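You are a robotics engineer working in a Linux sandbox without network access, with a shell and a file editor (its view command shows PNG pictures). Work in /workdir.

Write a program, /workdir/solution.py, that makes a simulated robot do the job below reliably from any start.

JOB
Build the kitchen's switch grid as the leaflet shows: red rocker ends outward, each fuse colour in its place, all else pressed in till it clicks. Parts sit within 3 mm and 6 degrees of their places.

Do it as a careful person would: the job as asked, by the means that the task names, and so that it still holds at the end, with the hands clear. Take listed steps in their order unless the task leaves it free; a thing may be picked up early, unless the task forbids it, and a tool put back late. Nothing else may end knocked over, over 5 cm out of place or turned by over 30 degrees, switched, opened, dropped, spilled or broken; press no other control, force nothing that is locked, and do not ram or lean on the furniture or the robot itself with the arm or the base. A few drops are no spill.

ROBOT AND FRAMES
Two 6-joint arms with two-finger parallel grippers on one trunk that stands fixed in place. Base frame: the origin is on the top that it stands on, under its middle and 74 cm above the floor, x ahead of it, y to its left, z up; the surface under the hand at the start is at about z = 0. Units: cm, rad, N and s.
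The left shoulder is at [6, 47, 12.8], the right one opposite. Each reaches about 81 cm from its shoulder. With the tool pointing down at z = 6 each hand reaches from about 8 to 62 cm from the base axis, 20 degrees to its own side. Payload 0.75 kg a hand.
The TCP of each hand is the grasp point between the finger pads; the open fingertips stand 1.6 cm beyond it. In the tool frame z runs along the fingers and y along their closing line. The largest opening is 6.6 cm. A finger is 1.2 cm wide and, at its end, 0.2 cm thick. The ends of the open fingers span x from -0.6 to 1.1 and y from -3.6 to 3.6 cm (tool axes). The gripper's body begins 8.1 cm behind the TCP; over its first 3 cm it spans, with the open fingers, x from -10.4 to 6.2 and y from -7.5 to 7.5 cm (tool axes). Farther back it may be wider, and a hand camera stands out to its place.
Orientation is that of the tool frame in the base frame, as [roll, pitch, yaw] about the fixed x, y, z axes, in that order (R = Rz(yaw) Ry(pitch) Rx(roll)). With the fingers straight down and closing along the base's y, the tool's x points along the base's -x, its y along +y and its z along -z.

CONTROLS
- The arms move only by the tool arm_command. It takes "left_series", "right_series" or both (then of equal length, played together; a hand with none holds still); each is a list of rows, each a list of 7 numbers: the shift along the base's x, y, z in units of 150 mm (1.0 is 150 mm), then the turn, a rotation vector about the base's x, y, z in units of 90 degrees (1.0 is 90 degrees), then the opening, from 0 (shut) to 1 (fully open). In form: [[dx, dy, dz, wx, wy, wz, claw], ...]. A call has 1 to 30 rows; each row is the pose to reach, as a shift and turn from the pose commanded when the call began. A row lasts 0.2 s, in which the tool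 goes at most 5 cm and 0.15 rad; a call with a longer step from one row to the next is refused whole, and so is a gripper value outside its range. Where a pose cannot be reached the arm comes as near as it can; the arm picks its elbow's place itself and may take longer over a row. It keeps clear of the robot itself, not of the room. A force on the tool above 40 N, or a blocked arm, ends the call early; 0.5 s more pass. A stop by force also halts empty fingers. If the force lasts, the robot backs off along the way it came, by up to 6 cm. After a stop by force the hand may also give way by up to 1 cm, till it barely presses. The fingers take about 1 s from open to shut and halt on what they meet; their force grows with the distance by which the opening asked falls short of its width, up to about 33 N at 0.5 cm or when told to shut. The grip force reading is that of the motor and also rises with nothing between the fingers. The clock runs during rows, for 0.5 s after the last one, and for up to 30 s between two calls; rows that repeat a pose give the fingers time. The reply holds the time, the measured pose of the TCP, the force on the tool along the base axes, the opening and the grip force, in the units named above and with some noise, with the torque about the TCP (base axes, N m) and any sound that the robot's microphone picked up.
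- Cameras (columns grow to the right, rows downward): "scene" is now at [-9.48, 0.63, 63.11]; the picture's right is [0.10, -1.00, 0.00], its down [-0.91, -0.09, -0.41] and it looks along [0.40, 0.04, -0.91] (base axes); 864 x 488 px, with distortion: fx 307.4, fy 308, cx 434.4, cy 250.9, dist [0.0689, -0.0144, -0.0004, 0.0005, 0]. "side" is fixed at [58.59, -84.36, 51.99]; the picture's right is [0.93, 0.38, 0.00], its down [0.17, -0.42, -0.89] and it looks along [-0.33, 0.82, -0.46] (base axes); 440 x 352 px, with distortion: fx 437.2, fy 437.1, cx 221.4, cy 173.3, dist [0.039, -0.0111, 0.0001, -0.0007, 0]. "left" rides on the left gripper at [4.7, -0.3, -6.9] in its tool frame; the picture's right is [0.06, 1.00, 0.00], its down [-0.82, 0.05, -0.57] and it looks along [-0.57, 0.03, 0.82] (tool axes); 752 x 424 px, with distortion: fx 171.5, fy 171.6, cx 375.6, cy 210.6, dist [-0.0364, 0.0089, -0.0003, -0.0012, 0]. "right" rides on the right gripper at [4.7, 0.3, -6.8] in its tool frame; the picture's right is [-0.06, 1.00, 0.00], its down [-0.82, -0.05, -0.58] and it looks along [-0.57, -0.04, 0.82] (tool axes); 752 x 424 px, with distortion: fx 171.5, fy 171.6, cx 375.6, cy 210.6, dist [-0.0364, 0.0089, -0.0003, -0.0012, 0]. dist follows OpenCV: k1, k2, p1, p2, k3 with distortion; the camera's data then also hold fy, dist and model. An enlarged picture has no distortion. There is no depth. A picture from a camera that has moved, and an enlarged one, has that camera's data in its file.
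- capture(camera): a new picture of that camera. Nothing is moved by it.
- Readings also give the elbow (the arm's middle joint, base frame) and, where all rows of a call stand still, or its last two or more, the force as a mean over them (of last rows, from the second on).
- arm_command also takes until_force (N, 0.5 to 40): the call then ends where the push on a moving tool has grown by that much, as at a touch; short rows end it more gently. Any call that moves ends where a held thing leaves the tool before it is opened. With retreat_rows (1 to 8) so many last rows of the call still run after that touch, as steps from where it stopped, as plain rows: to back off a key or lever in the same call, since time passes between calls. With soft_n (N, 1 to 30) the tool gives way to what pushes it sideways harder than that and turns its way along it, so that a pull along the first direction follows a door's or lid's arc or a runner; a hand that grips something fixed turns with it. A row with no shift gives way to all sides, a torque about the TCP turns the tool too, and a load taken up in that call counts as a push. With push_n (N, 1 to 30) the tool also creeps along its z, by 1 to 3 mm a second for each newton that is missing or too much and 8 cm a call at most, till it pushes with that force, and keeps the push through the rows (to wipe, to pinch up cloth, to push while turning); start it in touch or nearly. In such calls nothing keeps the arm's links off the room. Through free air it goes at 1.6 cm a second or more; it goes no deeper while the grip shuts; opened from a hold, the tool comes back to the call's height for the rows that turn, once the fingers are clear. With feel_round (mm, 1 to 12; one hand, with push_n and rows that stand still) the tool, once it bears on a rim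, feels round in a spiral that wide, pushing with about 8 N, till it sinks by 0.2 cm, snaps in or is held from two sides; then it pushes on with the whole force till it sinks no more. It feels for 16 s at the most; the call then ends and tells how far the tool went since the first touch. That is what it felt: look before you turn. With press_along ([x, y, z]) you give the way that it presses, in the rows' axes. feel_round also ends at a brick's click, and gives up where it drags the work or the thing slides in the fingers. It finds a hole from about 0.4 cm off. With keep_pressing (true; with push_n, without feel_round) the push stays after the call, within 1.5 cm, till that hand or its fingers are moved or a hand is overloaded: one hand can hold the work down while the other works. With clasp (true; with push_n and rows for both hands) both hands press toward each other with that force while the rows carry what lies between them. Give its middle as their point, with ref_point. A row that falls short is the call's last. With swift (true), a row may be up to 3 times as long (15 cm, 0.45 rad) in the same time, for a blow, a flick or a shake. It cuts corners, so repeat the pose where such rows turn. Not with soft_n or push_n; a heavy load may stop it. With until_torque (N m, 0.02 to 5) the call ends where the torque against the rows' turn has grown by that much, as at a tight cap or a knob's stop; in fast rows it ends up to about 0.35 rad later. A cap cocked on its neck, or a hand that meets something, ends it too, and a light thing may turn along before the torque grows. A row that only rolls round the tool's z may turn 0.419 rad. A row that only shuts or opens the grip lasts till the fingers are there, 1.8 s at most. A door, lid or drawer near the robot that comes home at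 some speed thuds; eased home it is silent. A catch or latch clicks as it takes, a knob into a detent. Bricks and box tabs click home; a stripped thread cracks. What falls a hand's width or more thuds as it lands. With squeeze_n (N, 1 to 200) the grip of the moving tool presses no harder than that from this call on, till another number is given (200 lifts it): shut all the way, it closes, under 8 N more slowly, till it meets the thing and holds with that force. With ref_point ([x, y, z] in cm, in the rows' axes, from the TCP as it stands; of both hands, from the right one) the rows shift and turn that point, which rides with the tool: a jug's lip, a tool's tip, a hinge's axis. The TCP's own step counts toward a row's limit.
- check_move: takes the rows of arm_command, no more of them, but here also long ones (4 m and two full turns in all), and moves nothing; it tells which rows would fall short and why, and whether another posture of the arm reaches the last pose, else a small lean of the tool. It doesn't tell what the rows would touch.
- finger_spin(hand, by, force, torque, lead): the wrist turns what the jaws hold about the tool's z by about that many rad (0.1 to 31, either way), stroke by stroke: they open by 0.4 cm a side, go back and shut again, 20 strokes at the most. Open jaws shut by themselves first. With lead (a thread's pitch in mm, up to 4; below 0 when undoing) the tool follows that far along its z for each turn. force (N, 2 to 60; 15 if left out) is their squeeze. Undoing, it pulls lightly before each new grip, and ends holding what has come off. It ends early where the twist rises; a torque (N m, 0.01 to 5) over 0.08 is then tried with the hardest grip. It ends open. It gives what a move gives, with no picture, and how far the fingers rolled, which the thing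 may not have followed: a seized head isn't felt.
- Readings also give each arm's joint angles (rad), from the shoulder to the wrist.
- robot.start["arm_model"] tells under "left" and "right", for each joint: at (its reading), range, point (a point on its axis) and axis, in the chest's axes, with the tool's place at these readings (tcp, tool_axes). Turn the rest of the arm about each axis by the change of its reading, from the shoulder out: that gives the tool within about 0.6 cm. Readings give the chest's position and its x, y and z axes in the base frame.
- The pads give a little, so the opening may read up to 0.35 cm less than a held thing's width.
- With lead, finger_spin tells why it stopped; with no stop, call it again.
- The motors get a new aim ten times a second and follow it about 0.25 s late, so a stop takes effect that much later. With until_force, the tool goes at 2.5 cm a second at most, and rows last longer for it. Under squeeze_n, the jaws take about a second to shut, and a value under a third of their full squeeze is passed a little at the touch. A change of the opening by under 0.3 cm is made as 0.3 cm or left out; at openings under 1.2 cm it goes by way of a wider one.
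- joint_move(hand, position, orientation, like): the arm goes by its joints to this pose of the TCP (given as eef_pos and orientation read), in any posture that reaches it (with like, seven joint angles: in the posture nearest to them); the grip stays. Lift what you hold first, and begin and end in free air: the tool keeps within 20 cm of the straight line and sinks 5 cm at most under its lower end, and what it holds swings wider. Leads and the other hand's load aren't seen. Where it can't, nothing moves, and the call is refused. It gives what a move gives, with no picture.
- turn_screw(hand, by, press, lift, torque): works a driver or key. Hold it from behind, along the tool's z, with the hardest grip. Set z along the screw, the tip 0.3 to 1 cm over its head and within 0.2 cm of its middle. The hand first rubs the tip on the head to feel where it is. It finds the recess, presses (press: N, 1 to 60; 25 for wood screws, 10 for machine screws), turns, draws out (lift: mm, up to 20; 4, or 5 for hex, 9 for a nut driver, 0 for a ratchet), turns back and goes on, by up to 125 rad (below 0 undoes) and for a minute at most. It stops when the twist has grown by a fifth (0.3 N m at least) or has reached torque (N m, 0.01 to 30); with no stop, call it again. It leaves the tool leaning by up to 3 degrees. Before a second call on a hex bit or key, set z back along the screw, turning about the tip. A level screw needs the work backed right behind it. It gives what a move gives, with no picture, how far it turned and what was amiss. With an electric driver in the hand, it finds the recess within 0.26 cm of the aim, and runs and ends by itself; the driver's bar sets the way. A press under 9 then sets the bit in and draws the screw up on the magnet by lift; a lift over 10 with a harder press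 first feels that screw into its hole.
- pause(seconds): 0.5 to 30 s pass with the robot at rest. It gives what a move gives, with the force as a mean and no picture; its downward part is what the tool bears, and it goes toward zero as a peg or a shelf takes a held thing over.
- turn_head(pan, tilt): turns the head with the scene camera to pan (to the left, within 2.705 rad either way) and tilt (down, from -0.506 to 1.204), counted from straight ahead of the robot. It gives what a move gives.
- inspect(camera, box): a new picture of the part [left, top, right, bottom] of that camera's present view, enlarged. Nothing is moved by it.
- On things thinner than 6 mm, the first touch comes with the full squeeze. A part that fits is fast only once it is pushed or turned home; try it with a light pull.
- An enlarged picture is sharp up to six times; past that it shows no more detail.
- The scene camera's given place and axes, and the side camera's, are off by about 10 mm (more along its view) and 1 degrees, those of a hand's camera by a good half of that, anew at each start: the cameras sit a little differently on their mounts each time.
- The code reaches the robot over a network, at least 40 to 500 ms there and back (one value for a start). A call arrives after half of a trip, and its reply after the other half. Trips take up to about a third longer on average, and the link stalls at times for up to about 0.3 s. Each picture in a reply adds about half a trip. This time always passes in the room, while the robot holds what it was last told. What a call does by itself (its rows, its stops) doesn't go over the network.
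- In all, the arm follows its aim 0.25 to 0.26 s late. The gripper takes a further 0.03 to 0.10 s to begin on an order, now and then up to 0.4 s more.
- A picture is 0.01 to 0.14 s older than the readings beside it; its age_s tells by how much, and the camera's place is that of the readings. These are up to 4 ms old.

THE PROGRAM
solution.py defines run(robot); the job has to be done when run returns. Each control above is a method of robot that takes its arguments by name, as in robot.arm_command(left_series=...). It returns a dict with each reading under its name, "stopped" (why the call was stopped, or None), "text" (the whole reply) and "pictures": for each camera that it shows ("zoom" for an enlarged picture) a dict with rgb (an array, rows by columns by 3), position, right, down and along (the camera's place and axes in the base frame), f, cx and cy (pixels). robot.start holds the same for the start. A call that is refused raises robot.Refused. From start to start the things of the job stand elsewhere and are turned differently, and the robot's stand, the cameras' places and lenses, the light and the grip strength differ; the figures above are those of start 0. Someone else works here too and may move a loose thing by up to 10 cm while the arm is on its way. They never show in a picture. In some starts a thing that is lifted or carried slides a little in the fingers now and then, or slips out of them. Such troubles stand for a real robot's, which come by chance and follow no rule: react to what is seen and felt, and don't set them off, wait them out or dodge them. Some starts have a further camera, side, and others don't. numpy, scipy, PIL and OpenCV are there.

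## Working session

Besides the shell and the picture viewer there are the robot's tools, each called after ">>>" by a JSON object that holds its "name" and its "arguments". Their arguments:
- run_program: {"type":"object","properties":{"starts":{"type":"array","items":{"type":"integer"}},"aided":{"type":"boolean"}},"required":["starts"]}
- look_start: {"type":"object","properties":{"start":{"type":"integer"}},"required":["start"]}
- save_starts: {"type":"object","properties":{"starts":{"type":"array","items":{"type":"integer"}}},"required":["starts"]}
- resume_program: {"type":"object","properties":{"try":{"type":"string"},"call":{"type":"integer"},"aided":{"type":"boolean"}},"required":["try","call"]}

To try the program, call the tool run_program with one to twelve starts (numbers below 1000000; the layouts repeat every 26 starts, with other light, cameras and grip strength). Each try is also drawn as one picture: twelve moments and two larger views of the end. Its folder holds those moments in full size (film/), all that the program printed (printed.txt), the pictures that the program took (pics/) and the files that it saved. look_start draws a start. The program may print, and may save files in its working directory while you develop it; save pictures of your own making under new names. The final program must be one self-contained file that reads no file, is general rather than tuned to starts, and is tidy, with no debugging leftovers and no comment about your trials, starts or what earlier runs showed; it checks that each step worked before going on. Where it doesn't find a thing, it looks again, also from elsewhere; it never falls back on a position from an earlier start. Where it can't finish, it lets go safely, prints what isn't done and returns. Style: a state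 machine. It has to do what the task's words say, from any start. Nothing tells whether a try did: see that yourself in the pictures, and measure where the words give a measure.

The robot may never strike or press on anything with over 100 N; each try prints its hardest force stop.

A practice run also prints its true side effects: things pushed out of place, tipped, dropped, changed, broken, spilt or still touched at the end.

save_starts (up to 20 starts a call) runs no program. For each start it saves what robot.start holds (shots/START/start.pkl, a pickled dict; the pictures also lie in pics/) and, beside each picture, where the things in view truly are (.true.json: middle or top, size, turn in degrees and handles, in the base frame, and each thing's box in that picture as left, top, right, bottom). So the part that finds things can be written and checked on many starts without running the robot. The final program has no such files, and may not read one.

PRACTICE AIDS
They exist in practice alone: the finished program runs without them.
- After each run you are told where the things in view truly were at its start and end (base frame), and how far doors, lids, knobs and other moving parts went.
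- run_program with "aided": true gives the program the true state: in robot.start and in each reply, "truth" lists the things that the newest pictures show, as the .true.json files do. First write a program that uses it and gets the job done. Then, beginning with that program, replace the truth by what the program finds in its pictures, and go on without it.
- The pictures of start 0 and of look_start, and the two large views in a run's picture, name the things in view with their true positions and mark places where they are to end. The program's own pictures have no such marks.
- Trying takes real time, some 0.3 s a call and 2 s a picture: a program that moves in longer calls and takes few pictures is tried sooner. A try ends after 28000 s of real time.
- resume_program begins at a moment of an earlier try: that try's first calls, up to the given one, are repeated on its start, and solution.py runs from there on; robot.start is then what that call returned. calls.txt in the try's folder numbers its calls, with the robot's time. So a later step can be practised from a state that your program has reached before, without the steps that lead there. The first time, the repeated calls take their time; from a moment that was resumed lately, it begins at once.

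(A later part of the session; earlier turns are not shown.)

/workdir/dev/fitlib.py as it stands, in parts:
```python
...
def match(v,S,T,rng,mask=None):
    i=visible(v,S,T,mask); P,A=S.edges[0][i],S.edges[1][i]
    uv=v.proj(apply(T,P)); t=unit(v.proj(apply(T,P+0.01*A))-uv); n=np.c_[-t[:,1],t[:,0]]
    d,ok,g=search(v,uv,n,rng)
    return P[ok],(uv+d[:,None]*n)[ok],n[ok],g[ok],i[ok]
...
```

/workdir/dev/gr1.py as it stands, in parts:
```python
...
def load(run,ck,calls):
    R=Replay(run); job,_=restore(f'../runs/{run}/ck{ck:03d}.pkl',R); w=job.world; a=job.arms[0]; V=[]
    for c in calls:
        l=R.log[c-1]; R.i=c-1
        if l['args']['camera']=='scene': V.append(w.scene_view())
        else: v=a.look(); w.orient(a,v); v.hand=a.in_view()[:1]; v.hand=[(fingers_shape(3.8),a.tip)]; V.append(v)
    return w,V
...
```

```bash
cd /workdir; python dev/tr.py 014_start64 95 116 | cut -c1-230; awk '/^\[96 /,/^\[125 /' runs/014_start64/printed.txt | cut -c1-200; python dev/tr.py 014_start64 220 224 | cut -c1-230; awk '/^\[221 /,/^\[246 /' runs/014_start64/printed.txt | cut -c1-200
```

```text
95  l n5 [21.67, -3.93, 10.6] slant 5 F[-2, 4, -1] w3.89 g0  
96 choose/approach l n8 [25.08, 19.4, 4.6] slant 49 F[1, -1, 2] w4.37 g0  
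97  inspect
98 recover l n2 [25.06, 19.53, 7.57] slant 49 F[-1, 0, -2] w5.07 g0  
99  l n11 [23.32, 45.47, 25.4] slant 2 F[0, 0, -3] w5.07 g0  
100  inspect
101  inspect
102  inspect
103  inspect
104  inspect
105  inspect
106  inspect
107  inspect
108 choose/approach l n11 [25.08, 19.18, 4.67] slant 49 F[1, 0, 2] w4.37 g0    | module [30.2, 17.4, 2.4] y-140 t86
109  inspect
110 grasp l n2 [24.6, 18.79, 4.33] slant 49 F[2, 1, 2] w4.37 g0  
111  l n1 [23.44, 17.76, 3.13] slant 49 F[0, 0, 2] w4.37 g0  
112  l n2 [23.36, 17.75, 3.04] slant 50 F[-1, 0, 2] w0.00 g26  
113  l n2 [25.11, 19.19, 4.66] slant 50 F[0, 0, -2] w4.34 g0  
114 choose/approach l n10 [33.53, 14.03, 5.42] slant 31 F[0, 0, 2] w5.82 g0  
115  inspect
116 grasp l n2 [33.84, 13.99, 4.42] slant 31 F[-1, 2, 1] w5.82 g0  
[96 149s cpu32] choose
[96 149s cpu33] approach
  PLAN left switch [23.2 15.7  2.4] tilt 86 w3.4 slant 51 -> -35 seat [29.9 -4.9  6.3] cost 2.8
    orient left blur 16 tries 0 sup 0.48 n 27 [-1.5  0.  -0.2  9.1  4.8  0.3]
    variants [('switch', 9.07), ('holder', 8.25), ('switch', 5.42)]
    examine switch q0.66 sup0.29 spill0.30 tilt 85 True rest 0.00 [-36.  -44.5 -12.    0.1  -0.1  -1. ]
approach: the switch is not where it was
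TROUBLE Trouble
[98 152s cpu33] recover
  follow housing [ 0.08  0.15  0.    0.   -0.    0.  ] 0.54
  follow plate [ 0.1  -0.05 -0.1   0.   -0.    0.  ] 0.53
  switch     [36.3 13.5  2.4] tilt  86 q1.48 sup0.64
  holder     [ 41.2 -15.    2. ] tilt  84 q1.42 sup0.68
  switch     [25.8 33.8  2.4] tilt  86 q1.41 sup0.54
  holder     [ 28.5 -41.2   1.2] tilt  86 q1.32 sup0.67
  holder     [ 29.4 -24.8   3. ] tilt   0 q1.32 sup0.51
  holder     [ 29.2 -35.6   3. ] tilt   0 q1.30 sup0.49
  switch     [23.2 15.7  2.4] tilt  86 q1.51 sup0.63
  red fuse   [ 37.8 -37.4   3. ] tilt   0 q1.40 sup0.59
  brown fuse [ 15.4 -37.1   0.6] tilt  86 q1.11 sup0.48
  black fuse [ 27.2 -29.7   3. ] tilt   0 q1.17 sup0.47
  brown fuse [ 31.4 -18.2   3. ] tilt   0 q1.19 sup0.47
[108 157s cpu45] choose
[108 157s cpu46] approach
  PLAN left switch [23.2 15.7  2.4] tilt 86 w3.4 slant 51 -> -35 seat [30.  -4.8  6.3] cost 2.8
    orient left blur 16 tries 2 sup 0.33 n 30 [-1.5  1.2 -0.2  9.1  6.5  2.1]
    variants [('holder', -11.52), ('switch', -13.93), ('switch', -14.14)]
    examine holder q-0.89 sup0.03 spill0.23 tilt 87 False rest 4.98 [-0.7 -0.5  1.7 -1.8 -0.   1.3]
[110 177s cpu46] grasp
    landed [ 0.3 -0.4  0.1  0.2  0.2 -0.1] [0.2 0.5 1.6]
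    width 0.00 of 3.40 [ 0.6 -0.9  1.2  0.3  0.   0.2]
[114 184s cpu46] choose
[114 184s cpu47] approach
  PLAN left switch [36.3 13.5  2.4] tilt 86 w4.6 slant -30 -> 56 spot [ 11.  -24.    2.4] cost 4.1
    orient left blur 8 tries 0 sup 0.81 n 64 [-0.6 -1.2 -1.   0.5 -1.6 -3.4]
    variants [('switch', 26.89), ('switch', 23.57), ('holder', 22.97)]
    examine switch q1.44 sup0.55 spill0.02 tilt 86 True rest 0.00 [ 0.9  0.8 -0.   0.1 -0.  -0.2]
[116 188s cpu47] grasp
    landed [-4.5 -1.5  1.1  0.4 -0.5  0.4] [-5.3  4.1  6.1]
    again  [-1.5  0.   0.7  0.1 -0.1  0.1] [-1.5  1.6 -0.3]
    width 4.48 of 4.60 [ 1.1  0.5  0.9 -0.1  0.2  0. ]
[120 194s cpu47] set_down
    orient left blur 20 tries 2 sup 0.39 n 64 [0.6 0.1 0.  0.8 0.5 0.8]
    hold sup 0.31 n 191 q0.70 [ 2.   0.1  0.6 -0.3  0.5  1. ]
    down [ 0.5  0.2  0.1 -0.4 -0.1 -0.2] [-0.4  1.3  3.6]
[125 203s cpu48] choose
220  r n4 [23.42, -4.14, 10.86] slant 1 F[-1, 0, -3] w3.98 g0    | module [24.1, -4.3, 6.0] y175 t1
221 choose/approach r n14 [24.45, -45.09, 25.33] slant 1 F[3, 0, 3] w3.98 g0  
222  l n7 [24.52, 18.16, 4.73] slant 28 F[2, 0, 3] w5.99 g0  
223  inspect
224 recover l n2 [24.52, 18.17, 7.83] slant 27 F[-1, 0, -2] w6.47 g0  
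[221 348s cpu67] choose
[221 348s cpu68] approach
  PLAN left switch [23.2 15.7  2.4] tilt 86 w4.6 slant -30 -> 56 spot [ 11.  -24.    2.4] cost 4.6
    orient left blur 8 tries 0 sup 0.46 n 74 [-2.1 -0.9 -2.   5.9  2.2 -5.3]
    variants [('holder', -18.96), ('switch', -20.43), ('switch', -20.44)]
    examine holder q-1.14 sup0.00 spill0.02 tilt 86 False rest 0.07 [ 1.   1.  -0.8 -0.2  0.3  0.5]
approach: the switch is not where it was
TROUBLE Trouble
[224 355s cpu68] recover
  follow housing [ 0.02  0.01  0.    0.   -0.    0.  ] 0.56
  follow plate [ 0.11 -0.05 -0.11  0.   -0.    0.  ] 0.54
  holder     [ 41.2 -15.    2. ] tilt  84 q1.42 sup0.67
  switch     [30.8 17.4  2.4] tilt  86 q1.44 sup0.58
  switch     [25.8 33.8  2.4] tilt  86 q1.41 sup0.54
  holder     [ 28.5 -41.2   1.2] tilt  86 q1.32 sup0.67
  holder     [ 29.4 -24.8   3. ] tilt   0 q1.32 sup0.51
  holder     [ 29.2 -35.6   3. ] tilt   0 q1.30 sup0.49
  red fuse   [ 37.7 -37.4   3. ] tilt   0 q1.41 sup0.60
  brown fuse [ 15.4 -37.1   0.6] tilt  85 q1.11 sup0.47
  black fuse [ 27.2 -29.7   3. ] tilt   0 q1.17 sup0.46
  brown fuse [ 31.5 -18.2   3. ] tilt   0 q1.20 sup0.49
[234 359s cpu81] choose
[234 359s cpu81] approach
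  PLAN left switch [30.8 17.4  2.4] tilt 86 w3.4 slant 51 -> -35 seat [30.  -4.8  6.3] cost 2.8
    orient left blur 17 tries 0 sup 0.43 n 50 [-0.6  0.1 -0.5  5.6  3.1 -0.5]
    variants [('switch', 6.35), ('holder', 5.78), ('switch', 2.56)]
    examine switch q0.37 sup0.25 spill0.18 tilt 85 True rest 0.00 [-1.6 -4.1 -0.   0.1 -0.1  2.4]
approach: the switch is not where it was
TROUBLE Trouble
[236 380s cpu82] recover
  follow housing [-0. -0.  0. -0. -0.  0.] 0.55
  follow plate [ 0.11 -0.05 -0.1   0.   -0.    0.  ] 0.53
  holder     [ 41.2 -15.    2. ] tilt  84 q1.43 sup0.68
  switch     [25.8 33.8  2.4] tilt  86 q1.42 sup0.55
  holder     [ 28.5 -41.2   1.2] tilt  86 q1.32 sup0.67
  holder     [ 29.4 -24.8   3. ] tilt   0 q1.32 sup0.50
  holder     [ 29.2 -35.6   3. ] tilt   0 q1.30 sup0.49
  switch     [30.8 17.4  2.4] tilt  86 q1.44 sup0.58
  red fuse   [ 37.8 -37.4   3. ] tilt   0 q1.42 sup0.61
  brown fuse [ 15.4 -37.1   0.6] tilt  86 q1.12 sup0.48
  black fuse [ 27.2 -29.7   3. ] tilt   0 q1.17 sup0.48
  brown fuse [ 31.4 -18.2   3. ] tilt   0 q1.22 sup0.49
[246 386s cpu94] choose
```

```bash
cd /workdir; python dev/tr.py 014_start54 226 243 | cut -c1-200; awk '/^\[227 /,/^\[256 /' runs/014_start54/printed.txt | cut -c1-200 | head -50; python dev/tr.py 014_start54 272 284 | cut -c1-240; grep -h "TEXT" runs/014_*/printed.txt | sed 's/[0-9.]\+/N/g' | cut -c1-300 | sort | uniq -c | sort -rn | head -20
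```

```text
226  l n2 [26.26, 33.86, 4.28] slant 53 F[0, -1, 3] w3.29 g33    | module [27.1, 33.9, 2.4] y35 t87
227 line_up l n10 [25.48, 5.81, 12.28] slant 36 F[0, 0, 2] w3.25 g33    | module [24.8, 4.3, 9.5] y62 t3
228  inspect
229 replan/line_up l n4 [25.52, 6.05, 12.95] slant 28 F[1, -1, 2] w3.25 g33    | module [24.9, 4.7, 10.2] y64 t8
230  inspect
231  l n1 [25.37, 6.08, 11.65] slant 28 F[0, -1, 2] w3.25 g33    | module [24.7, 4.7, 8.9] y63 t8
232  inspect
233  l n1 [25.55, 6.03, 11.64] slant 28 F[-2, 2, -2] w3.25 g33    | module [24.9, 4.7, 8.9] y63 t8
234  inspect  | module [25.0, 4.7, 8.9] y63 t8
235 insert l n2 [25.58, 5.89, 11.02] slant 28 F[1, 0, 7] w3.25 g33    | module [21.2, -3.1, 6.0] y63 t1  | module [25.0, 4.6, 8.3] y64 t9
236 push_home l n3 [25.18, 4.92, 10.27] slant 30 F[0, -8, 19] w3.29 g33    | module [24.7, 4.0, 7.8] y64 t31
237  l n2 [25.07, 4.75, 10.05] slant 30 F[0, -12, 22] w3.29 g33    | module [24.7, 3.9, 7.6] y64 t36
238  l n2 [25.01, 4.63, 9.84] slant 30 F[1, -10, 26] w3.29 g33    | module [24.6, 3.8, 7.5] y64 t41
239  l n1 [25.0, 4.64, 9.79] slant 30 F[-3, -10, 33] w3.29 g33    | module [24.6, 3.8, 7.5] y63 t42
240  l n1 [25.0, 4.64, 9.79] slant 30 F[-4, -9, 37] w3.29 g33  
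241  l n5 [25.11, 5.36, 12.64] slant 29 F[0, 0, -2] w3.99 g0    | module [24.6, 3.9, 7.4] y63 t49
242 check_seat inspect  | module [24.6, 3.9, 7.4] y63 t50
243 choose/approach l n11 [25.07, 5.21, 13.53] slant 4 F[-3, 5, -1] w4.38 g0  
[227 317s cpu69] line_up
    orient left blur 6 tries 0 sup 0.55 n 203 [-0.2  0.7 -0.8 -2.6 -5.2 -4.9]
    hold sup 0.59 n 135 q0.99 [-3.   0.4  5.8  0.5  7.5  1.2]
[229 320s cpu69] replan
  PLAN left switch [25.5 34.6  2.4] tilt 86 w3.4 slant 58 -> -27 seat [23.2  5.3  6.3] cost 0.2
[229 320s cpu69] line_up
    orient left blur 4 tries 0 sup 0.53 n 211 [-0.4  0.1 -0.4 -0.7 -3.3 -3.1]
    hold sup 0.67 n 134 q1.10 [-0.2  0.   0.2 -0.1 -0.4  0.1]
    housing sup 0.54 n 384 [-0.1  0.   0.   0.   0.   0.1]
    over [-1.3  2.2 -3.8  0.6  0.2 -0.1]
    orient left blur 3 tries 0 sup 0.51 n 202 [-0.5  0.4 -0.2 -1.4 -3.  -1.2]
    hold sup 0.66 n 134 q1.07 [-0.   0.   0.1 -0.1  0.2 -0.2]
    housing sup 0.51 n 367 [-0.  -0.  -0.   0.   0.1  0. ]
    over [-3.1  2.7 -3.6  0.3  0.6 -0.3]
    orient left blur 3 tries 0 sup 0.50 n 198 [-0.4  0.2 -0.3 -1.8 -3.4 -1. ]
    hold sup 0.66 n 134 q1.07 [ 0.1 -0.  -0.1  0.1  0.  -0. ]
    housing sup 0.50 n 366 [-0.1  0.   0.   0.   0.1  0. ]
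    over [-0.8  2.6 -3.5  0.3  0.  -0.2]
[235 325s cpu70] insert
    peck 0 2.0 [-0.4  0.6 -6. ] [ 0.9 -0.3  6.9]
[236 327s cpu70] push_home
    push 7 [-4.5 -9.2 11.  -2.3 -0.3  0.1] [-0.5 -7.8 19.1] 3.29
    push 14 [ -5.6 -10.9   8.8  -2.2  -0.3   0.2] [ -0.4 -12.   21.6] 3.29
    push 21 [ -6.2 -12.1   6.8  -2.2  -0.4   0.2] [ 0.8 -9.7 26.1] 3.29
    push 27 [ -6.4 -12.    6.3  -2.1  -0.5   0.1] [-2.7 -9.8 32.7] 3.29
    push 29 [ -6.4 -12.    6.3  -2.1  -0.6   0. ] [-3.6 -8.6 37. ] 3.29
[242 334s cpu70] check_seat
    seat sup 0.19 q0.38 [ 0.5 -2.   1.6  0.2 -0.1  0.2]
[243 334s cpu70] choose
[243 334s cpu70] approach
  PLAN left switch [23.2  5.1  6. ] tilt 0 w3.4 slant 0 -> 0 seat [21.9  2.8  6.3] cost 0.0
    orient left blur 5 tries 0 sup 0.49 n 196 [-0.2  0.6 -0.5 -1.2 -3.  -3.7]
    variants [('holder', 6.73), ('switch', 4.11), ('switch', 3.98)]
    examine holder q0.43 sup0.23 spill0.00 tilt 10 False rest 0.17 [ 0.3  1.3  0.3 -7.6  7.7 -0.6]
approach: the switch is not where it was
TROUBLE Trouble
[246 339s cpu71] recover
  follow housing [ 0.07 -0.05  0.    0.   -0.    0.  ] 0.44
  follow plate [-0.07  0.05  0.09 -0.    0.   -0.  ] 0.5
  holder     [ 33.2 -39.5   2. ] tilt  84 q1.48 sup0.73
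  holder     [ 32.6 -15.7   2.4] tilt  80 q1.37 sup0.60
  switch     [19.9 16.1  2.4] tilt  86 q1.39 sup0.53
  holder     [ 27.5 -24.    3. ] tilt   0 q1.25 sup0.48
  holder     [ 26.7 -41.2   1.8] tilt   0 q1.27 sup0.48
  red fuse   [ 13.7 -25.5   0.6] tilt  85 q1.34 sup0.47
  brown fuse [ 21.4 -15.2   3. ] tilt   0 q1.21 sup0.49
  brown fuse [ 19.1 -36.9   3. ] tilt   0 q0.99 sup0.38
  black fuse [ 24.  -32.9   3. ] tilt   0 q0.78 sup0.36
[256 343s cpu83] choose
272 line_up l n12 [24.76, 11.67, 13.73] slant 34 F[5, -5, 1] w3.29 g33    | module [23.6, 10.1, 11.0] y-26 t30
273  l n9 [25.51, 5.64, 13.26] slant 37 F[1, 3, 11] w3.29 g33    | module [24.8, 4.1, 10.8] y64 t4  | module [24.6, 3.8, 7.4] y64 t69
274  inspect
275  l n1 [25.15, 4.84, 13.32] slant 34 F[-6, 5, 20] w3.29 g33    | module [24.5, 3.4, 10.9] y63 t2  | module [24.5, 3.5, 7.6] y64 t83
276  inspect  | module [24.5, 3.3, 10.9] y63 t2  | module [24.5, 3.5, 7.6] y64 t85
277  l n1 [25.03, 4.68, 13.3] slant 33 F[-3, -1, 32] w3.29 g33    | module [24.4, 3.2, 10.9] y64 t3  | module [24.5, 3.4, 7.6] y65 t89
278  inspect
279  l n1 [25.08, 4.67, 13.29] slant 33 F[-4, 0, 38] w3.29 g33    | module [24.5, 3.2, 10.9] y64 t3
280  inspect
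281  l n1 [25.11, 4.72, 13.28] slant 33 F[-2, 2, -1] w3.29 g33  stopped in row 1 (left hand): the force on the tool passed its limit a  | module [24.6, 3.2, 11.0] y64 t3  | module [24.5, 3.4, 7.6] y64 t88
282 recover l n1 [24.87, 5.1, 15.92] slant 33 F[1, 0, -3] w3.29 g33    | module [24.3, 3.6, 13.6] y64 t2  | module [24.5, 3.4, 7.6] y64 t86
283  l n2 [24.88, 5.12, 16.02] slant 33 F[1, 1, -3] w3.29 g33    | module [24.3, 3.5, 13.7] y64 t2
284  l n7 [25.47, 44.03, 25.54] slant 3 F[3, -1, 2] w3.29 g33    | module [26.0, 44.1, 23.2] y0 t32
     85    TEXT stops so far: N
     34    TEXT stops so far: N, the hardest at N N
     32    TEXT heard: snap
     17    TEXT 
      9    TEXT stops so far: N, the hardest at N N | stopped in row N (right hand): the force on the tool passed its limit at N N (the readings are from after the stop); the commanded pose is now the measured one
      7    TEXT heard: snap | stops so far: N, the hardest at N N
      4    TEXT stops so far: N | stopped in row N (left hand): the arm was blocked (arm near the robot's body); the commanded pose is now the measured one
      3    TEXT stops so far: N, the hardest at N N | stopped in row N (left hand): the force on the tool passed its limit at N N (the readings are from after the stop); the commanded pose is now the measured one
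      3    TEXT stopped in row N (left hand): the held thing left the tool; the commanded pose is now the measured one
      2    TEXT the left tool went since the first touch: [-N, N, -N]
      1    TEXT the right tool went since the first touch: [N, N, -N] | stopped in row N (right hand): it sank and bears again, or is held from two sides; the commanded pose is now the measured one
      1    TEXT the right tool went since the first touch: [N, -N, -N] | stopped in row N (right hand): it sank and bears again, or is held from two sides; the commanded pose is now the measured one
      1    TEXT the right tool went since the first touch: [-N, N, -N] | stops so far: N, the hardest at N N
      1    TEXT the right tool went since the first touch: [-N, -N, -N] | stops so far: N, the hardest at N N
      1    TEXT the right tool went since the first touch: [-N, -N, -N]
      1    TEXT stopped in row N (right hand): the held thing left the tool; the commanded pose is now the measured one
      1    TEXT heard: pop
```

```bash
cd /workdir; python - <<'E'
import pickle,re,collections
c=collections.Counter(); ex={}
for r in ('54','58','60','64'):
    d=pickle.load(open(f'runs/014_start{r}/log.pkl','rb'))
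    for i,l in enumerate(d['log']):
        if l['name']!='arm_command': continue
        for line in l['reply']['text'].split('\n'):
            if re.match(r'(left_|right_|chest|head|time_s|truth)',line): continue
            k=re.sub(r'-?[0-9.]+','N',line)[:220]; c[k]+=1; ex.setdefault(k,(r,i,line[:400]))
    keys=set(k for l in d['log'] for k in l['reply'])
print(keys)
for k,n in c.most_common(): print(n,ex[k])
E
cat dev/sc.py | head -40; cat dev/mock.py; cat dev/mock.sh
```

```text
{'1.53 times; it has an f, cx and cy of its own', 'left_orientation', 'left_joint angles', '1.25 times; it has an f, cx and cy of its own', 'stopped in row 1 (right hand)', 'left hand out of reach, approached as far as the arm can', 'right_ft_force', '3.56 times; it has an f, cx and cy of its own', '3.90 times; it has an f, cx and cy of its own', 'the right tool went since the first touch', 'right_joint angles', '3.85 times; it has an f, cx and cy of its own', "right joints allow a turn about the tool's z of", 'left_gripper_force', '1.72 times; it has an f, cx and cy of its own', 'text', 'left_moment', '3.89 times; it has an f, cx and cy of its own', 'left_mean force', 'right_eef_pos', '1.71 times; it has an f, cx and cy of its own', '2.88 times; it has an f, cx and cy of its own', 'right_moment', 'stops so far', '3.86 times; it has an f, cx and cy of its own', 'chest axes', 'stopped', 'left_grip_width', 'right_mean force', 'left_elbow', 'heard', 'right_elbow', '3.88 times; it has an f, cx and cy of its own', 'right_grip_width', '3.57 times; it has an f, cx and cy of its own', 'head pan, tilt', '1.44 times; it has an f, cx and cy of its own', 'time_s', 'right_orientation', 'right_gripper_force', 'stopped in row 2 (right hand)', 'stopped in row 9 (right hand)', '2.87 times; it has an f, cx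 and cy of its own', '1.17 times; it has an f, cx and cy of its own', 'pictures', 'truth', '3.91 times; it has an f, cx and cy of its own', '1.63 times; it has an f, cx and cy of its own', '1.73 times; it has an f, cx and cy of its own', '2.86 times; it has an f, cx and cy of its own', '1.84 times; it has an f, cx and cy of its own', 'left_eef_pos', 'left_ft_force', "left joints allow a turn about the tool's z of", 'chest position', '1.62 times; it has an f, cx and cy of its own', '0.96 times; it has an f, cx and cy of its own'}
1261 ('54', 1, "right joints allow a turn about the tool's z of: [2.967, -3.142]")
1230 ('54', 0, "left joints allow a turn about the tool's z of: [3.142, -2.967]")
1076 ('54', 281, 'stops so far: 1, the hardest at 43 N')
178 ('60', 445, 'stops so far: 1')
103 ('60', 341, "left hand out of reach, approached as far as the arm can: row 7 (row 7: the arm would meet the robot's body; short by 0.5 cm and 0.0 rad)")
39 ('54', 53, 'heard: snap')
32 ('54', 845, "right hand out of reach, approached as far as the arm can: row 8 (row 8: the arm would meet the robot's body; short by 0.9 cm and 0.017 rad)")
9 ('54', 800, 'stopped in row 1 (right hand): the force on the tool passed its limit at 41 N (the readings are from after the stop); the commanded pose is now the measured one')
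5 ('54', 1126, 'the right tool went since the first touch: [-0.55, 0.08, -0.11]')
4 ('60', 445, "stopped in row 8 (left hand): the arm was blocked (arm near the robot's body); the commanded pose is now the measured one")
3 ('54', 87, 'stopped in row 8 (left hand): the held thing left the tool; the commanded pose is now the measured one')
3 ('54', 281, 'stopped in row 1 (left hand): the force on the tool passed its limit at 43 N (the readings are from after the stop); the commanded pose is now the measured one')
2 ('54', 74, 'the left tool went since the first touch: [-0.06, 0.49, -0.49]')
2 ('54', 871, 'right hand out of reach, approached as far as the arm can: row 10 (row 10: joint 6 at its end (1 is at the shoulder); short by 1.0 cm and 0.122 rad)')
2 ('64', 430, 'stopped in row 2 (right hand): it sank and bears again, or is held from two sides; the commanded pose is now the measured one')
1 ('54', 78, 'heard: pop')
1 ('64', 540, 'stopped in row 9 (right hand): the held thing left the tool; the commanded pose is now the measured one')
import sys; sys.path.insert(0,'/workdir/dev')
from lib import *
import re
rows=[];ok=[]
for f in sorted(glob.glob('runs/01[1-9]_*/log.pkl')):
    d=pickle.load(open(f,'rb'))
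    if 'start' not in d or 'arm_model' not in d['start']: continue
    for i,l in enumerate(d['log']):
        r=l['reply']
        if l['name']!='arm_command': continue
        for h in ('left','right'):
            if h+'_series' not in l['args']: continue
            m=re.search(h+r' hand out of reach[^\n]*',r['text']); n=len(l['args'][h+'_series'])
            q=np.array(r[h+'_joint angles'])[[0,1,3,4,5,6]]
            if m:
                last=re.findall(r'row (\d+): ([^;]*); short by (\S+) cm',m[0])
                rows.append((f[5:16],i,h,q,n,last[-1] if last else m[0]))
            else: ok.append(q)
import collections
print(collections.Counter(r[5][1] if isinstance(r[5],tuple) else r[5][:80] for r in rows))
seen=[]
for r in rows:
    if any(np.abs(r[3]-s).max()<0.1 for s in seen): continue
    seen.append(r[3]); print(r[0],r[1],r[2],r[3],r[4],r[5])
ok=np.array(ok); print(len(ok)); print(ok[np.argsort(-ok[:,2])[:15]])
print(d['start']['arm_model']['left']['range'])
ch={h:Chain(d['start']['arm_model'][h],np.array(d['start']['chest position'])) for h in ('left','right')}
c=ch['left']; print(c.shoulder,c.upper,c.fore,c.hand)
def feat(r,h):
    T=toolpose(r,h); c=ch[h]; w=backed(T,c.hand)[:3,3]-c.shoulder; g=backed(T,10)[:3,3]-c.shoulder
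    B=apply(T@Calibration.TIP,BODY)-c.shoulder
    return np.r_[np.hypot(*w[:2]),w[2],np.linalg.norm(w),np.hypot(*g[:2]),np.hypot(B[:,0],B[:,1]).min(),c.angles(T)[2]]
A=[];Bk=[]
for f in sorted(glob.glob('runs/014_*/log.pkl')):
    d=pickle.load(open(f,'rb'))
    for i,l in enumerate(d['log']):
        r=l['reply']
        if l['name']!='arm_command': continue
        for h in ('left','right'):
            if h+'_series' not in l['args']: continue
# logic test of the state machine: ideal arms, no vision
from lib import *
import lib,random,io,contextlib
DEV['pics']=False; cv2.setNumThreads(1); V='-v' in sys.argv; CHAOS=0.12*('-c' in sys.argv)
class Fake:
    class Refused(Exception): pass
    def __init__(s,job): s.job=job; s.t=0; s.count=0; s.cmd={a.hand:a.chain.tool(a.aim) for a in job.arms}; s.w={a.hand:6.6 for a in job.arms}; s.notes=[]
    def save(s): pass
    def arm_command(s,swift=False,**k):
        hand='left' if 'left_series' in k else 'right'; rows=np.array(k[hand+'_series']); job=s.job; arm=[a for a in job.arms if a.hand==hand][0]
        assert 1<=len(rows)<=30 and np.isfinite(rows).all() and 0<=rows[:,6].min() and rows[:,6].max()<=1
        Ts=[s.cmd[hand]]+[nudged(s.cmd[hand],np.r_[r[:3]*15,r[3:6]*np.pi/2]) for r in rows]
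        for a,b in zip(Ts,Ts[1:]): d,an=gap(a,b); assert d<=5*(1+2*swift) and an<=0.15*(1+2*swift),(d,an)
        s.cmd[hand]=Ts[-1]; s.t+=0.2*len(rows)+0.9; s.count+=1
        Q=arm.chain.angles(np.array(Ts)); over=np.maximum(arm.chain.limits[:,0]-Q,Q-arm.chain.limits[:,1]).max(0); q=Q[-1]
        short=max(gap(arm.chain.tool(a),T)[0] for a,T in zip(Q,Ts)); jump=np.abs(np.diff(Q,axis=0)).max()
        if over.max()>0.0 or short>0.3 or jump>0.75 or Q[:,4].min()<0.15: s.notes.append(f'{s.count} {s.state} over {over.max():.2f} j{over.argmax()+1} short {short:.1f} jump {jump:.2f} q5 {Q[:,4].min():.2f} '+str(Ts[0][:3,3].round(0))+str(Ts[-1][:3,3].round(0)))
        if swift:
            rel=job.world.relief(); tips=np.array([arm.calibration.tip(a-arm.sag(a)) for a in arm.chain.angles(np.array([nudged(a,offset(b,a)*f) for a,b in zip(Ts,Ts[1:]) for f in (0.33,0.67,1)]))])
            pts=np.vstack([BODY,finger_points(round(rows[-1,6]*6.68 or s.w[hand],1))]+([apply(arm.held.T,arm.held.shape.corners)] if arm.held else [])); h=headroom(rel,tips,pts,0)
            far=np.linalg.norm(tips[:,:2,3]-tips[0,:2,3],axis=1)>0.6
            if h[far].min(initial=9)<0.3: s.notes.append(f'{s.count} {s.state} HIT {h[far].min():.1f} at '+str(tips[far][h[far].argmin(),:3,3].round(1))+str(tips[0,:3,3].round(0))+str(tips[-1,:3,3].round(0)))
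        q=q-arm.sag(q); q-=np.clip(q-arm.q,-arm.FRICTION,arm.FRICTION); T=arm.chain.tool(q); heard=None; F=np.zeros(3); stopped=None
        st=s.state
        if st in('insert','push_home','press','lay_plate'):
            tip=arm.calibration.tip(q); floor=job.tip_for(0.7*(st=='lay_plate'))[2,3] if arm.held else job.plan.goal[2,3]+(BEZEL_TOP if job.plan.seat.kind in('switch','holder') else SHAPES[job.plan.seat.kind].high[2])
            if st=='insert' and random.random()<4*CHAOS: floor+=job.plan.seat.depth
            if tip[2,3]<floor: F[2]=8*(floor-tip[2,3]); T=raised(T,floor-tip[2,3]); heard='snap' if F[2]>18 and random.random()>4*CHAOS else None
        if rows[-1,6]>0: s.w[hand]=rows[-1,6]*6.68
        elif st=='grasp': s.w[hand]=job.plan.grip.width-0.1 if random.random()>CHAOS else 0.0
        elif not arm.held: s.w[hand]=0.0
        if swift and random.random()<CHAOS/4: stopped='force'
        return {hand+'_eef_pos':T[:3,3],hand+'_orientation':Rotation.from_matrix(T[:3,:3]).as_euler('xyz'),hand+'_grip_width':s.w[hand],hand+'_ft_force':F,'stopped':stopped,'text':'','heard':heard}
Arm.look=lambda s,*a,**k:None; World.orient=lambda *a:True; World.follow=lambda *a:True; World.survey=lambda s:None; World.parts_in=lambda *a:[]
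def examine(w,view,part,hand):
    if random.random()<2*CHAOS: part.T=shifted(part.T,(0.4,0,0))
    return random.random()>CHAOS
World.examine=examine; Job.sight_seat=lambda *a:random.random()>CHAOS/2
def hold(j,view):
    if random.random()<CHAOS/2: g=j.plan.grip; j.plan.grip=Grip(g.T,g.width,g.opening-g.width,0,g.seats and random.random()<.5); return False
    return True
Job.check_hold=hold
def check_seat(j): return j.press if j.visits['press']<2 else j.fill_seat()
Job.check_seat=check_seat
for n in [int(a) for a in sys.argv[1:] if a[0]!='-']:
    random.seed(n); old,vs,tr=cached(n); w=old.world; w.loose,_=pickle.load(open(f'cache/loose{n:02d}.pkl','rb')); w.steps=leaflet()
    job=Job.__new__(Job); job.arms,job.world,job.plan,job.lost_at,job.visits=old.arms,w,None,None,collections.Counter(); job.after_trouble=job.recover
    r=job.robot=Fake(job); t0=time.process_time(); C=collections.Counter(); out=io.StringIO()
    for a in job.arms: a.robot=r; a.clicked=False
    state=job.search if CHAOS else job.choose
    with contextlib.redirect_stdout(sys.stdout if V else out):
        while state:
            r.state=state.__name__; C[r.state]+=1; print(f'[{r.count} {r.t:.0f}]',r.state); state=job.step(state)
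        job.finish()
    t=out.getvalue()
    print('%d t %.0f calls %d cpu %.0f picks %d %s'%(n,r.t,r.count,time.process_time()-t0,C['grasp'],t.strip().split('\n')[-1]),*r.notes,sep='\n   ' if r.notes else ' ')
    if 'Traceback' in t: i=t.index('Traceback'); print(t[i-300:i+1500])
export OMP_NUM_THREADS=1; cd /workdir/dev
python mock.py $1 $(seq 0 12) > /tmp/a.log 2>&1 & python mock.py $1 $(seq 13 25) > /tmp/b.log 2>&1; wait; cat /tmp/a.log /tmp/b.log
```

```bash
cd /workdir; ls; ls src dev runs | head -150; wc -l src/*
```

```text
dev
mont.py
pics
runs
shots
solution.py
src
start0
v
dev:
__pycache__
an1.py
an2.py
an3.py
an4.py
an5.py
an6.py
b0.py
b1.py
b2.py
bench
bl.py
build.py
c1.py
cache
cal.pkl
dump.py
e1.py
exp1.py
f0.py
f1.py
f2.py
f3.py
fitlib.py
fr.pkl
full.py
g1.py
g2.py
g3.py
gr1.py
h1.py
h2.py
h3.py
head.txt
k1.py
k2.py
kin0.py
lib.py
lib0.py
m1.py
m2.py
m3.py
m4.py
m5.py
mock.py
mock.sh
mont.py
mv1.py
mv2.py
mv3.py
mv4.py
mv5.pkl
mv5.py
mv_011_start0.pkl
mv_011_start1.pkl
mv_011_start11.pkl
mv_011_start9.pkl
p1.py
p2.py
p3.py
p3.sh
p4.py
s1.py
s10.py
s11.py
s2.py
s3.py
s4.py
s5.py
s6.py
s7.py
s8.py
s8.sh
s9.py
sc.py
src011
src014
st1.py
sum.py
t1.py
t2.py
t3.py
tr.py

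runs:
003_start0
004_start1
005_start0
006_start1
006_start2
006_start3
006_start4
006_start5
006_start6
007_start10
007_start13
007_start7
007_start8
008_start0
008_start7
009_start11
009_start9
010_start1
010_start9
011_start0
011_start1
011_start11
011_start9
012_start28
012_start29
012_start30
012_start31
012_start32
012_start33
012_start34
012_start36
012_start38
012_start39
012_start40
012_start41
013_start42
013_start43
013_start44
013_start45
013_start46
013_start47
013_start48
013_start49
013_start50
013_start51
014_start54
014_start58
014_start60
014_start64

src:
a_geometry.py
b_things.py
c_vision.py
d_search.py
e_chain.py
f_arm.py
g_world.py
h_plan.py
i_job.py
   191 src/a_geometry.py
   142 src/b_things.py
   195 src/c_vision.py
   258 src/d_search.py
    67 src/e_chain.py
   251 src/f_arm.py
   326 src/g_world.py
   297 src/h_plan.py
   427 src/i_job.py
  2154 total
```

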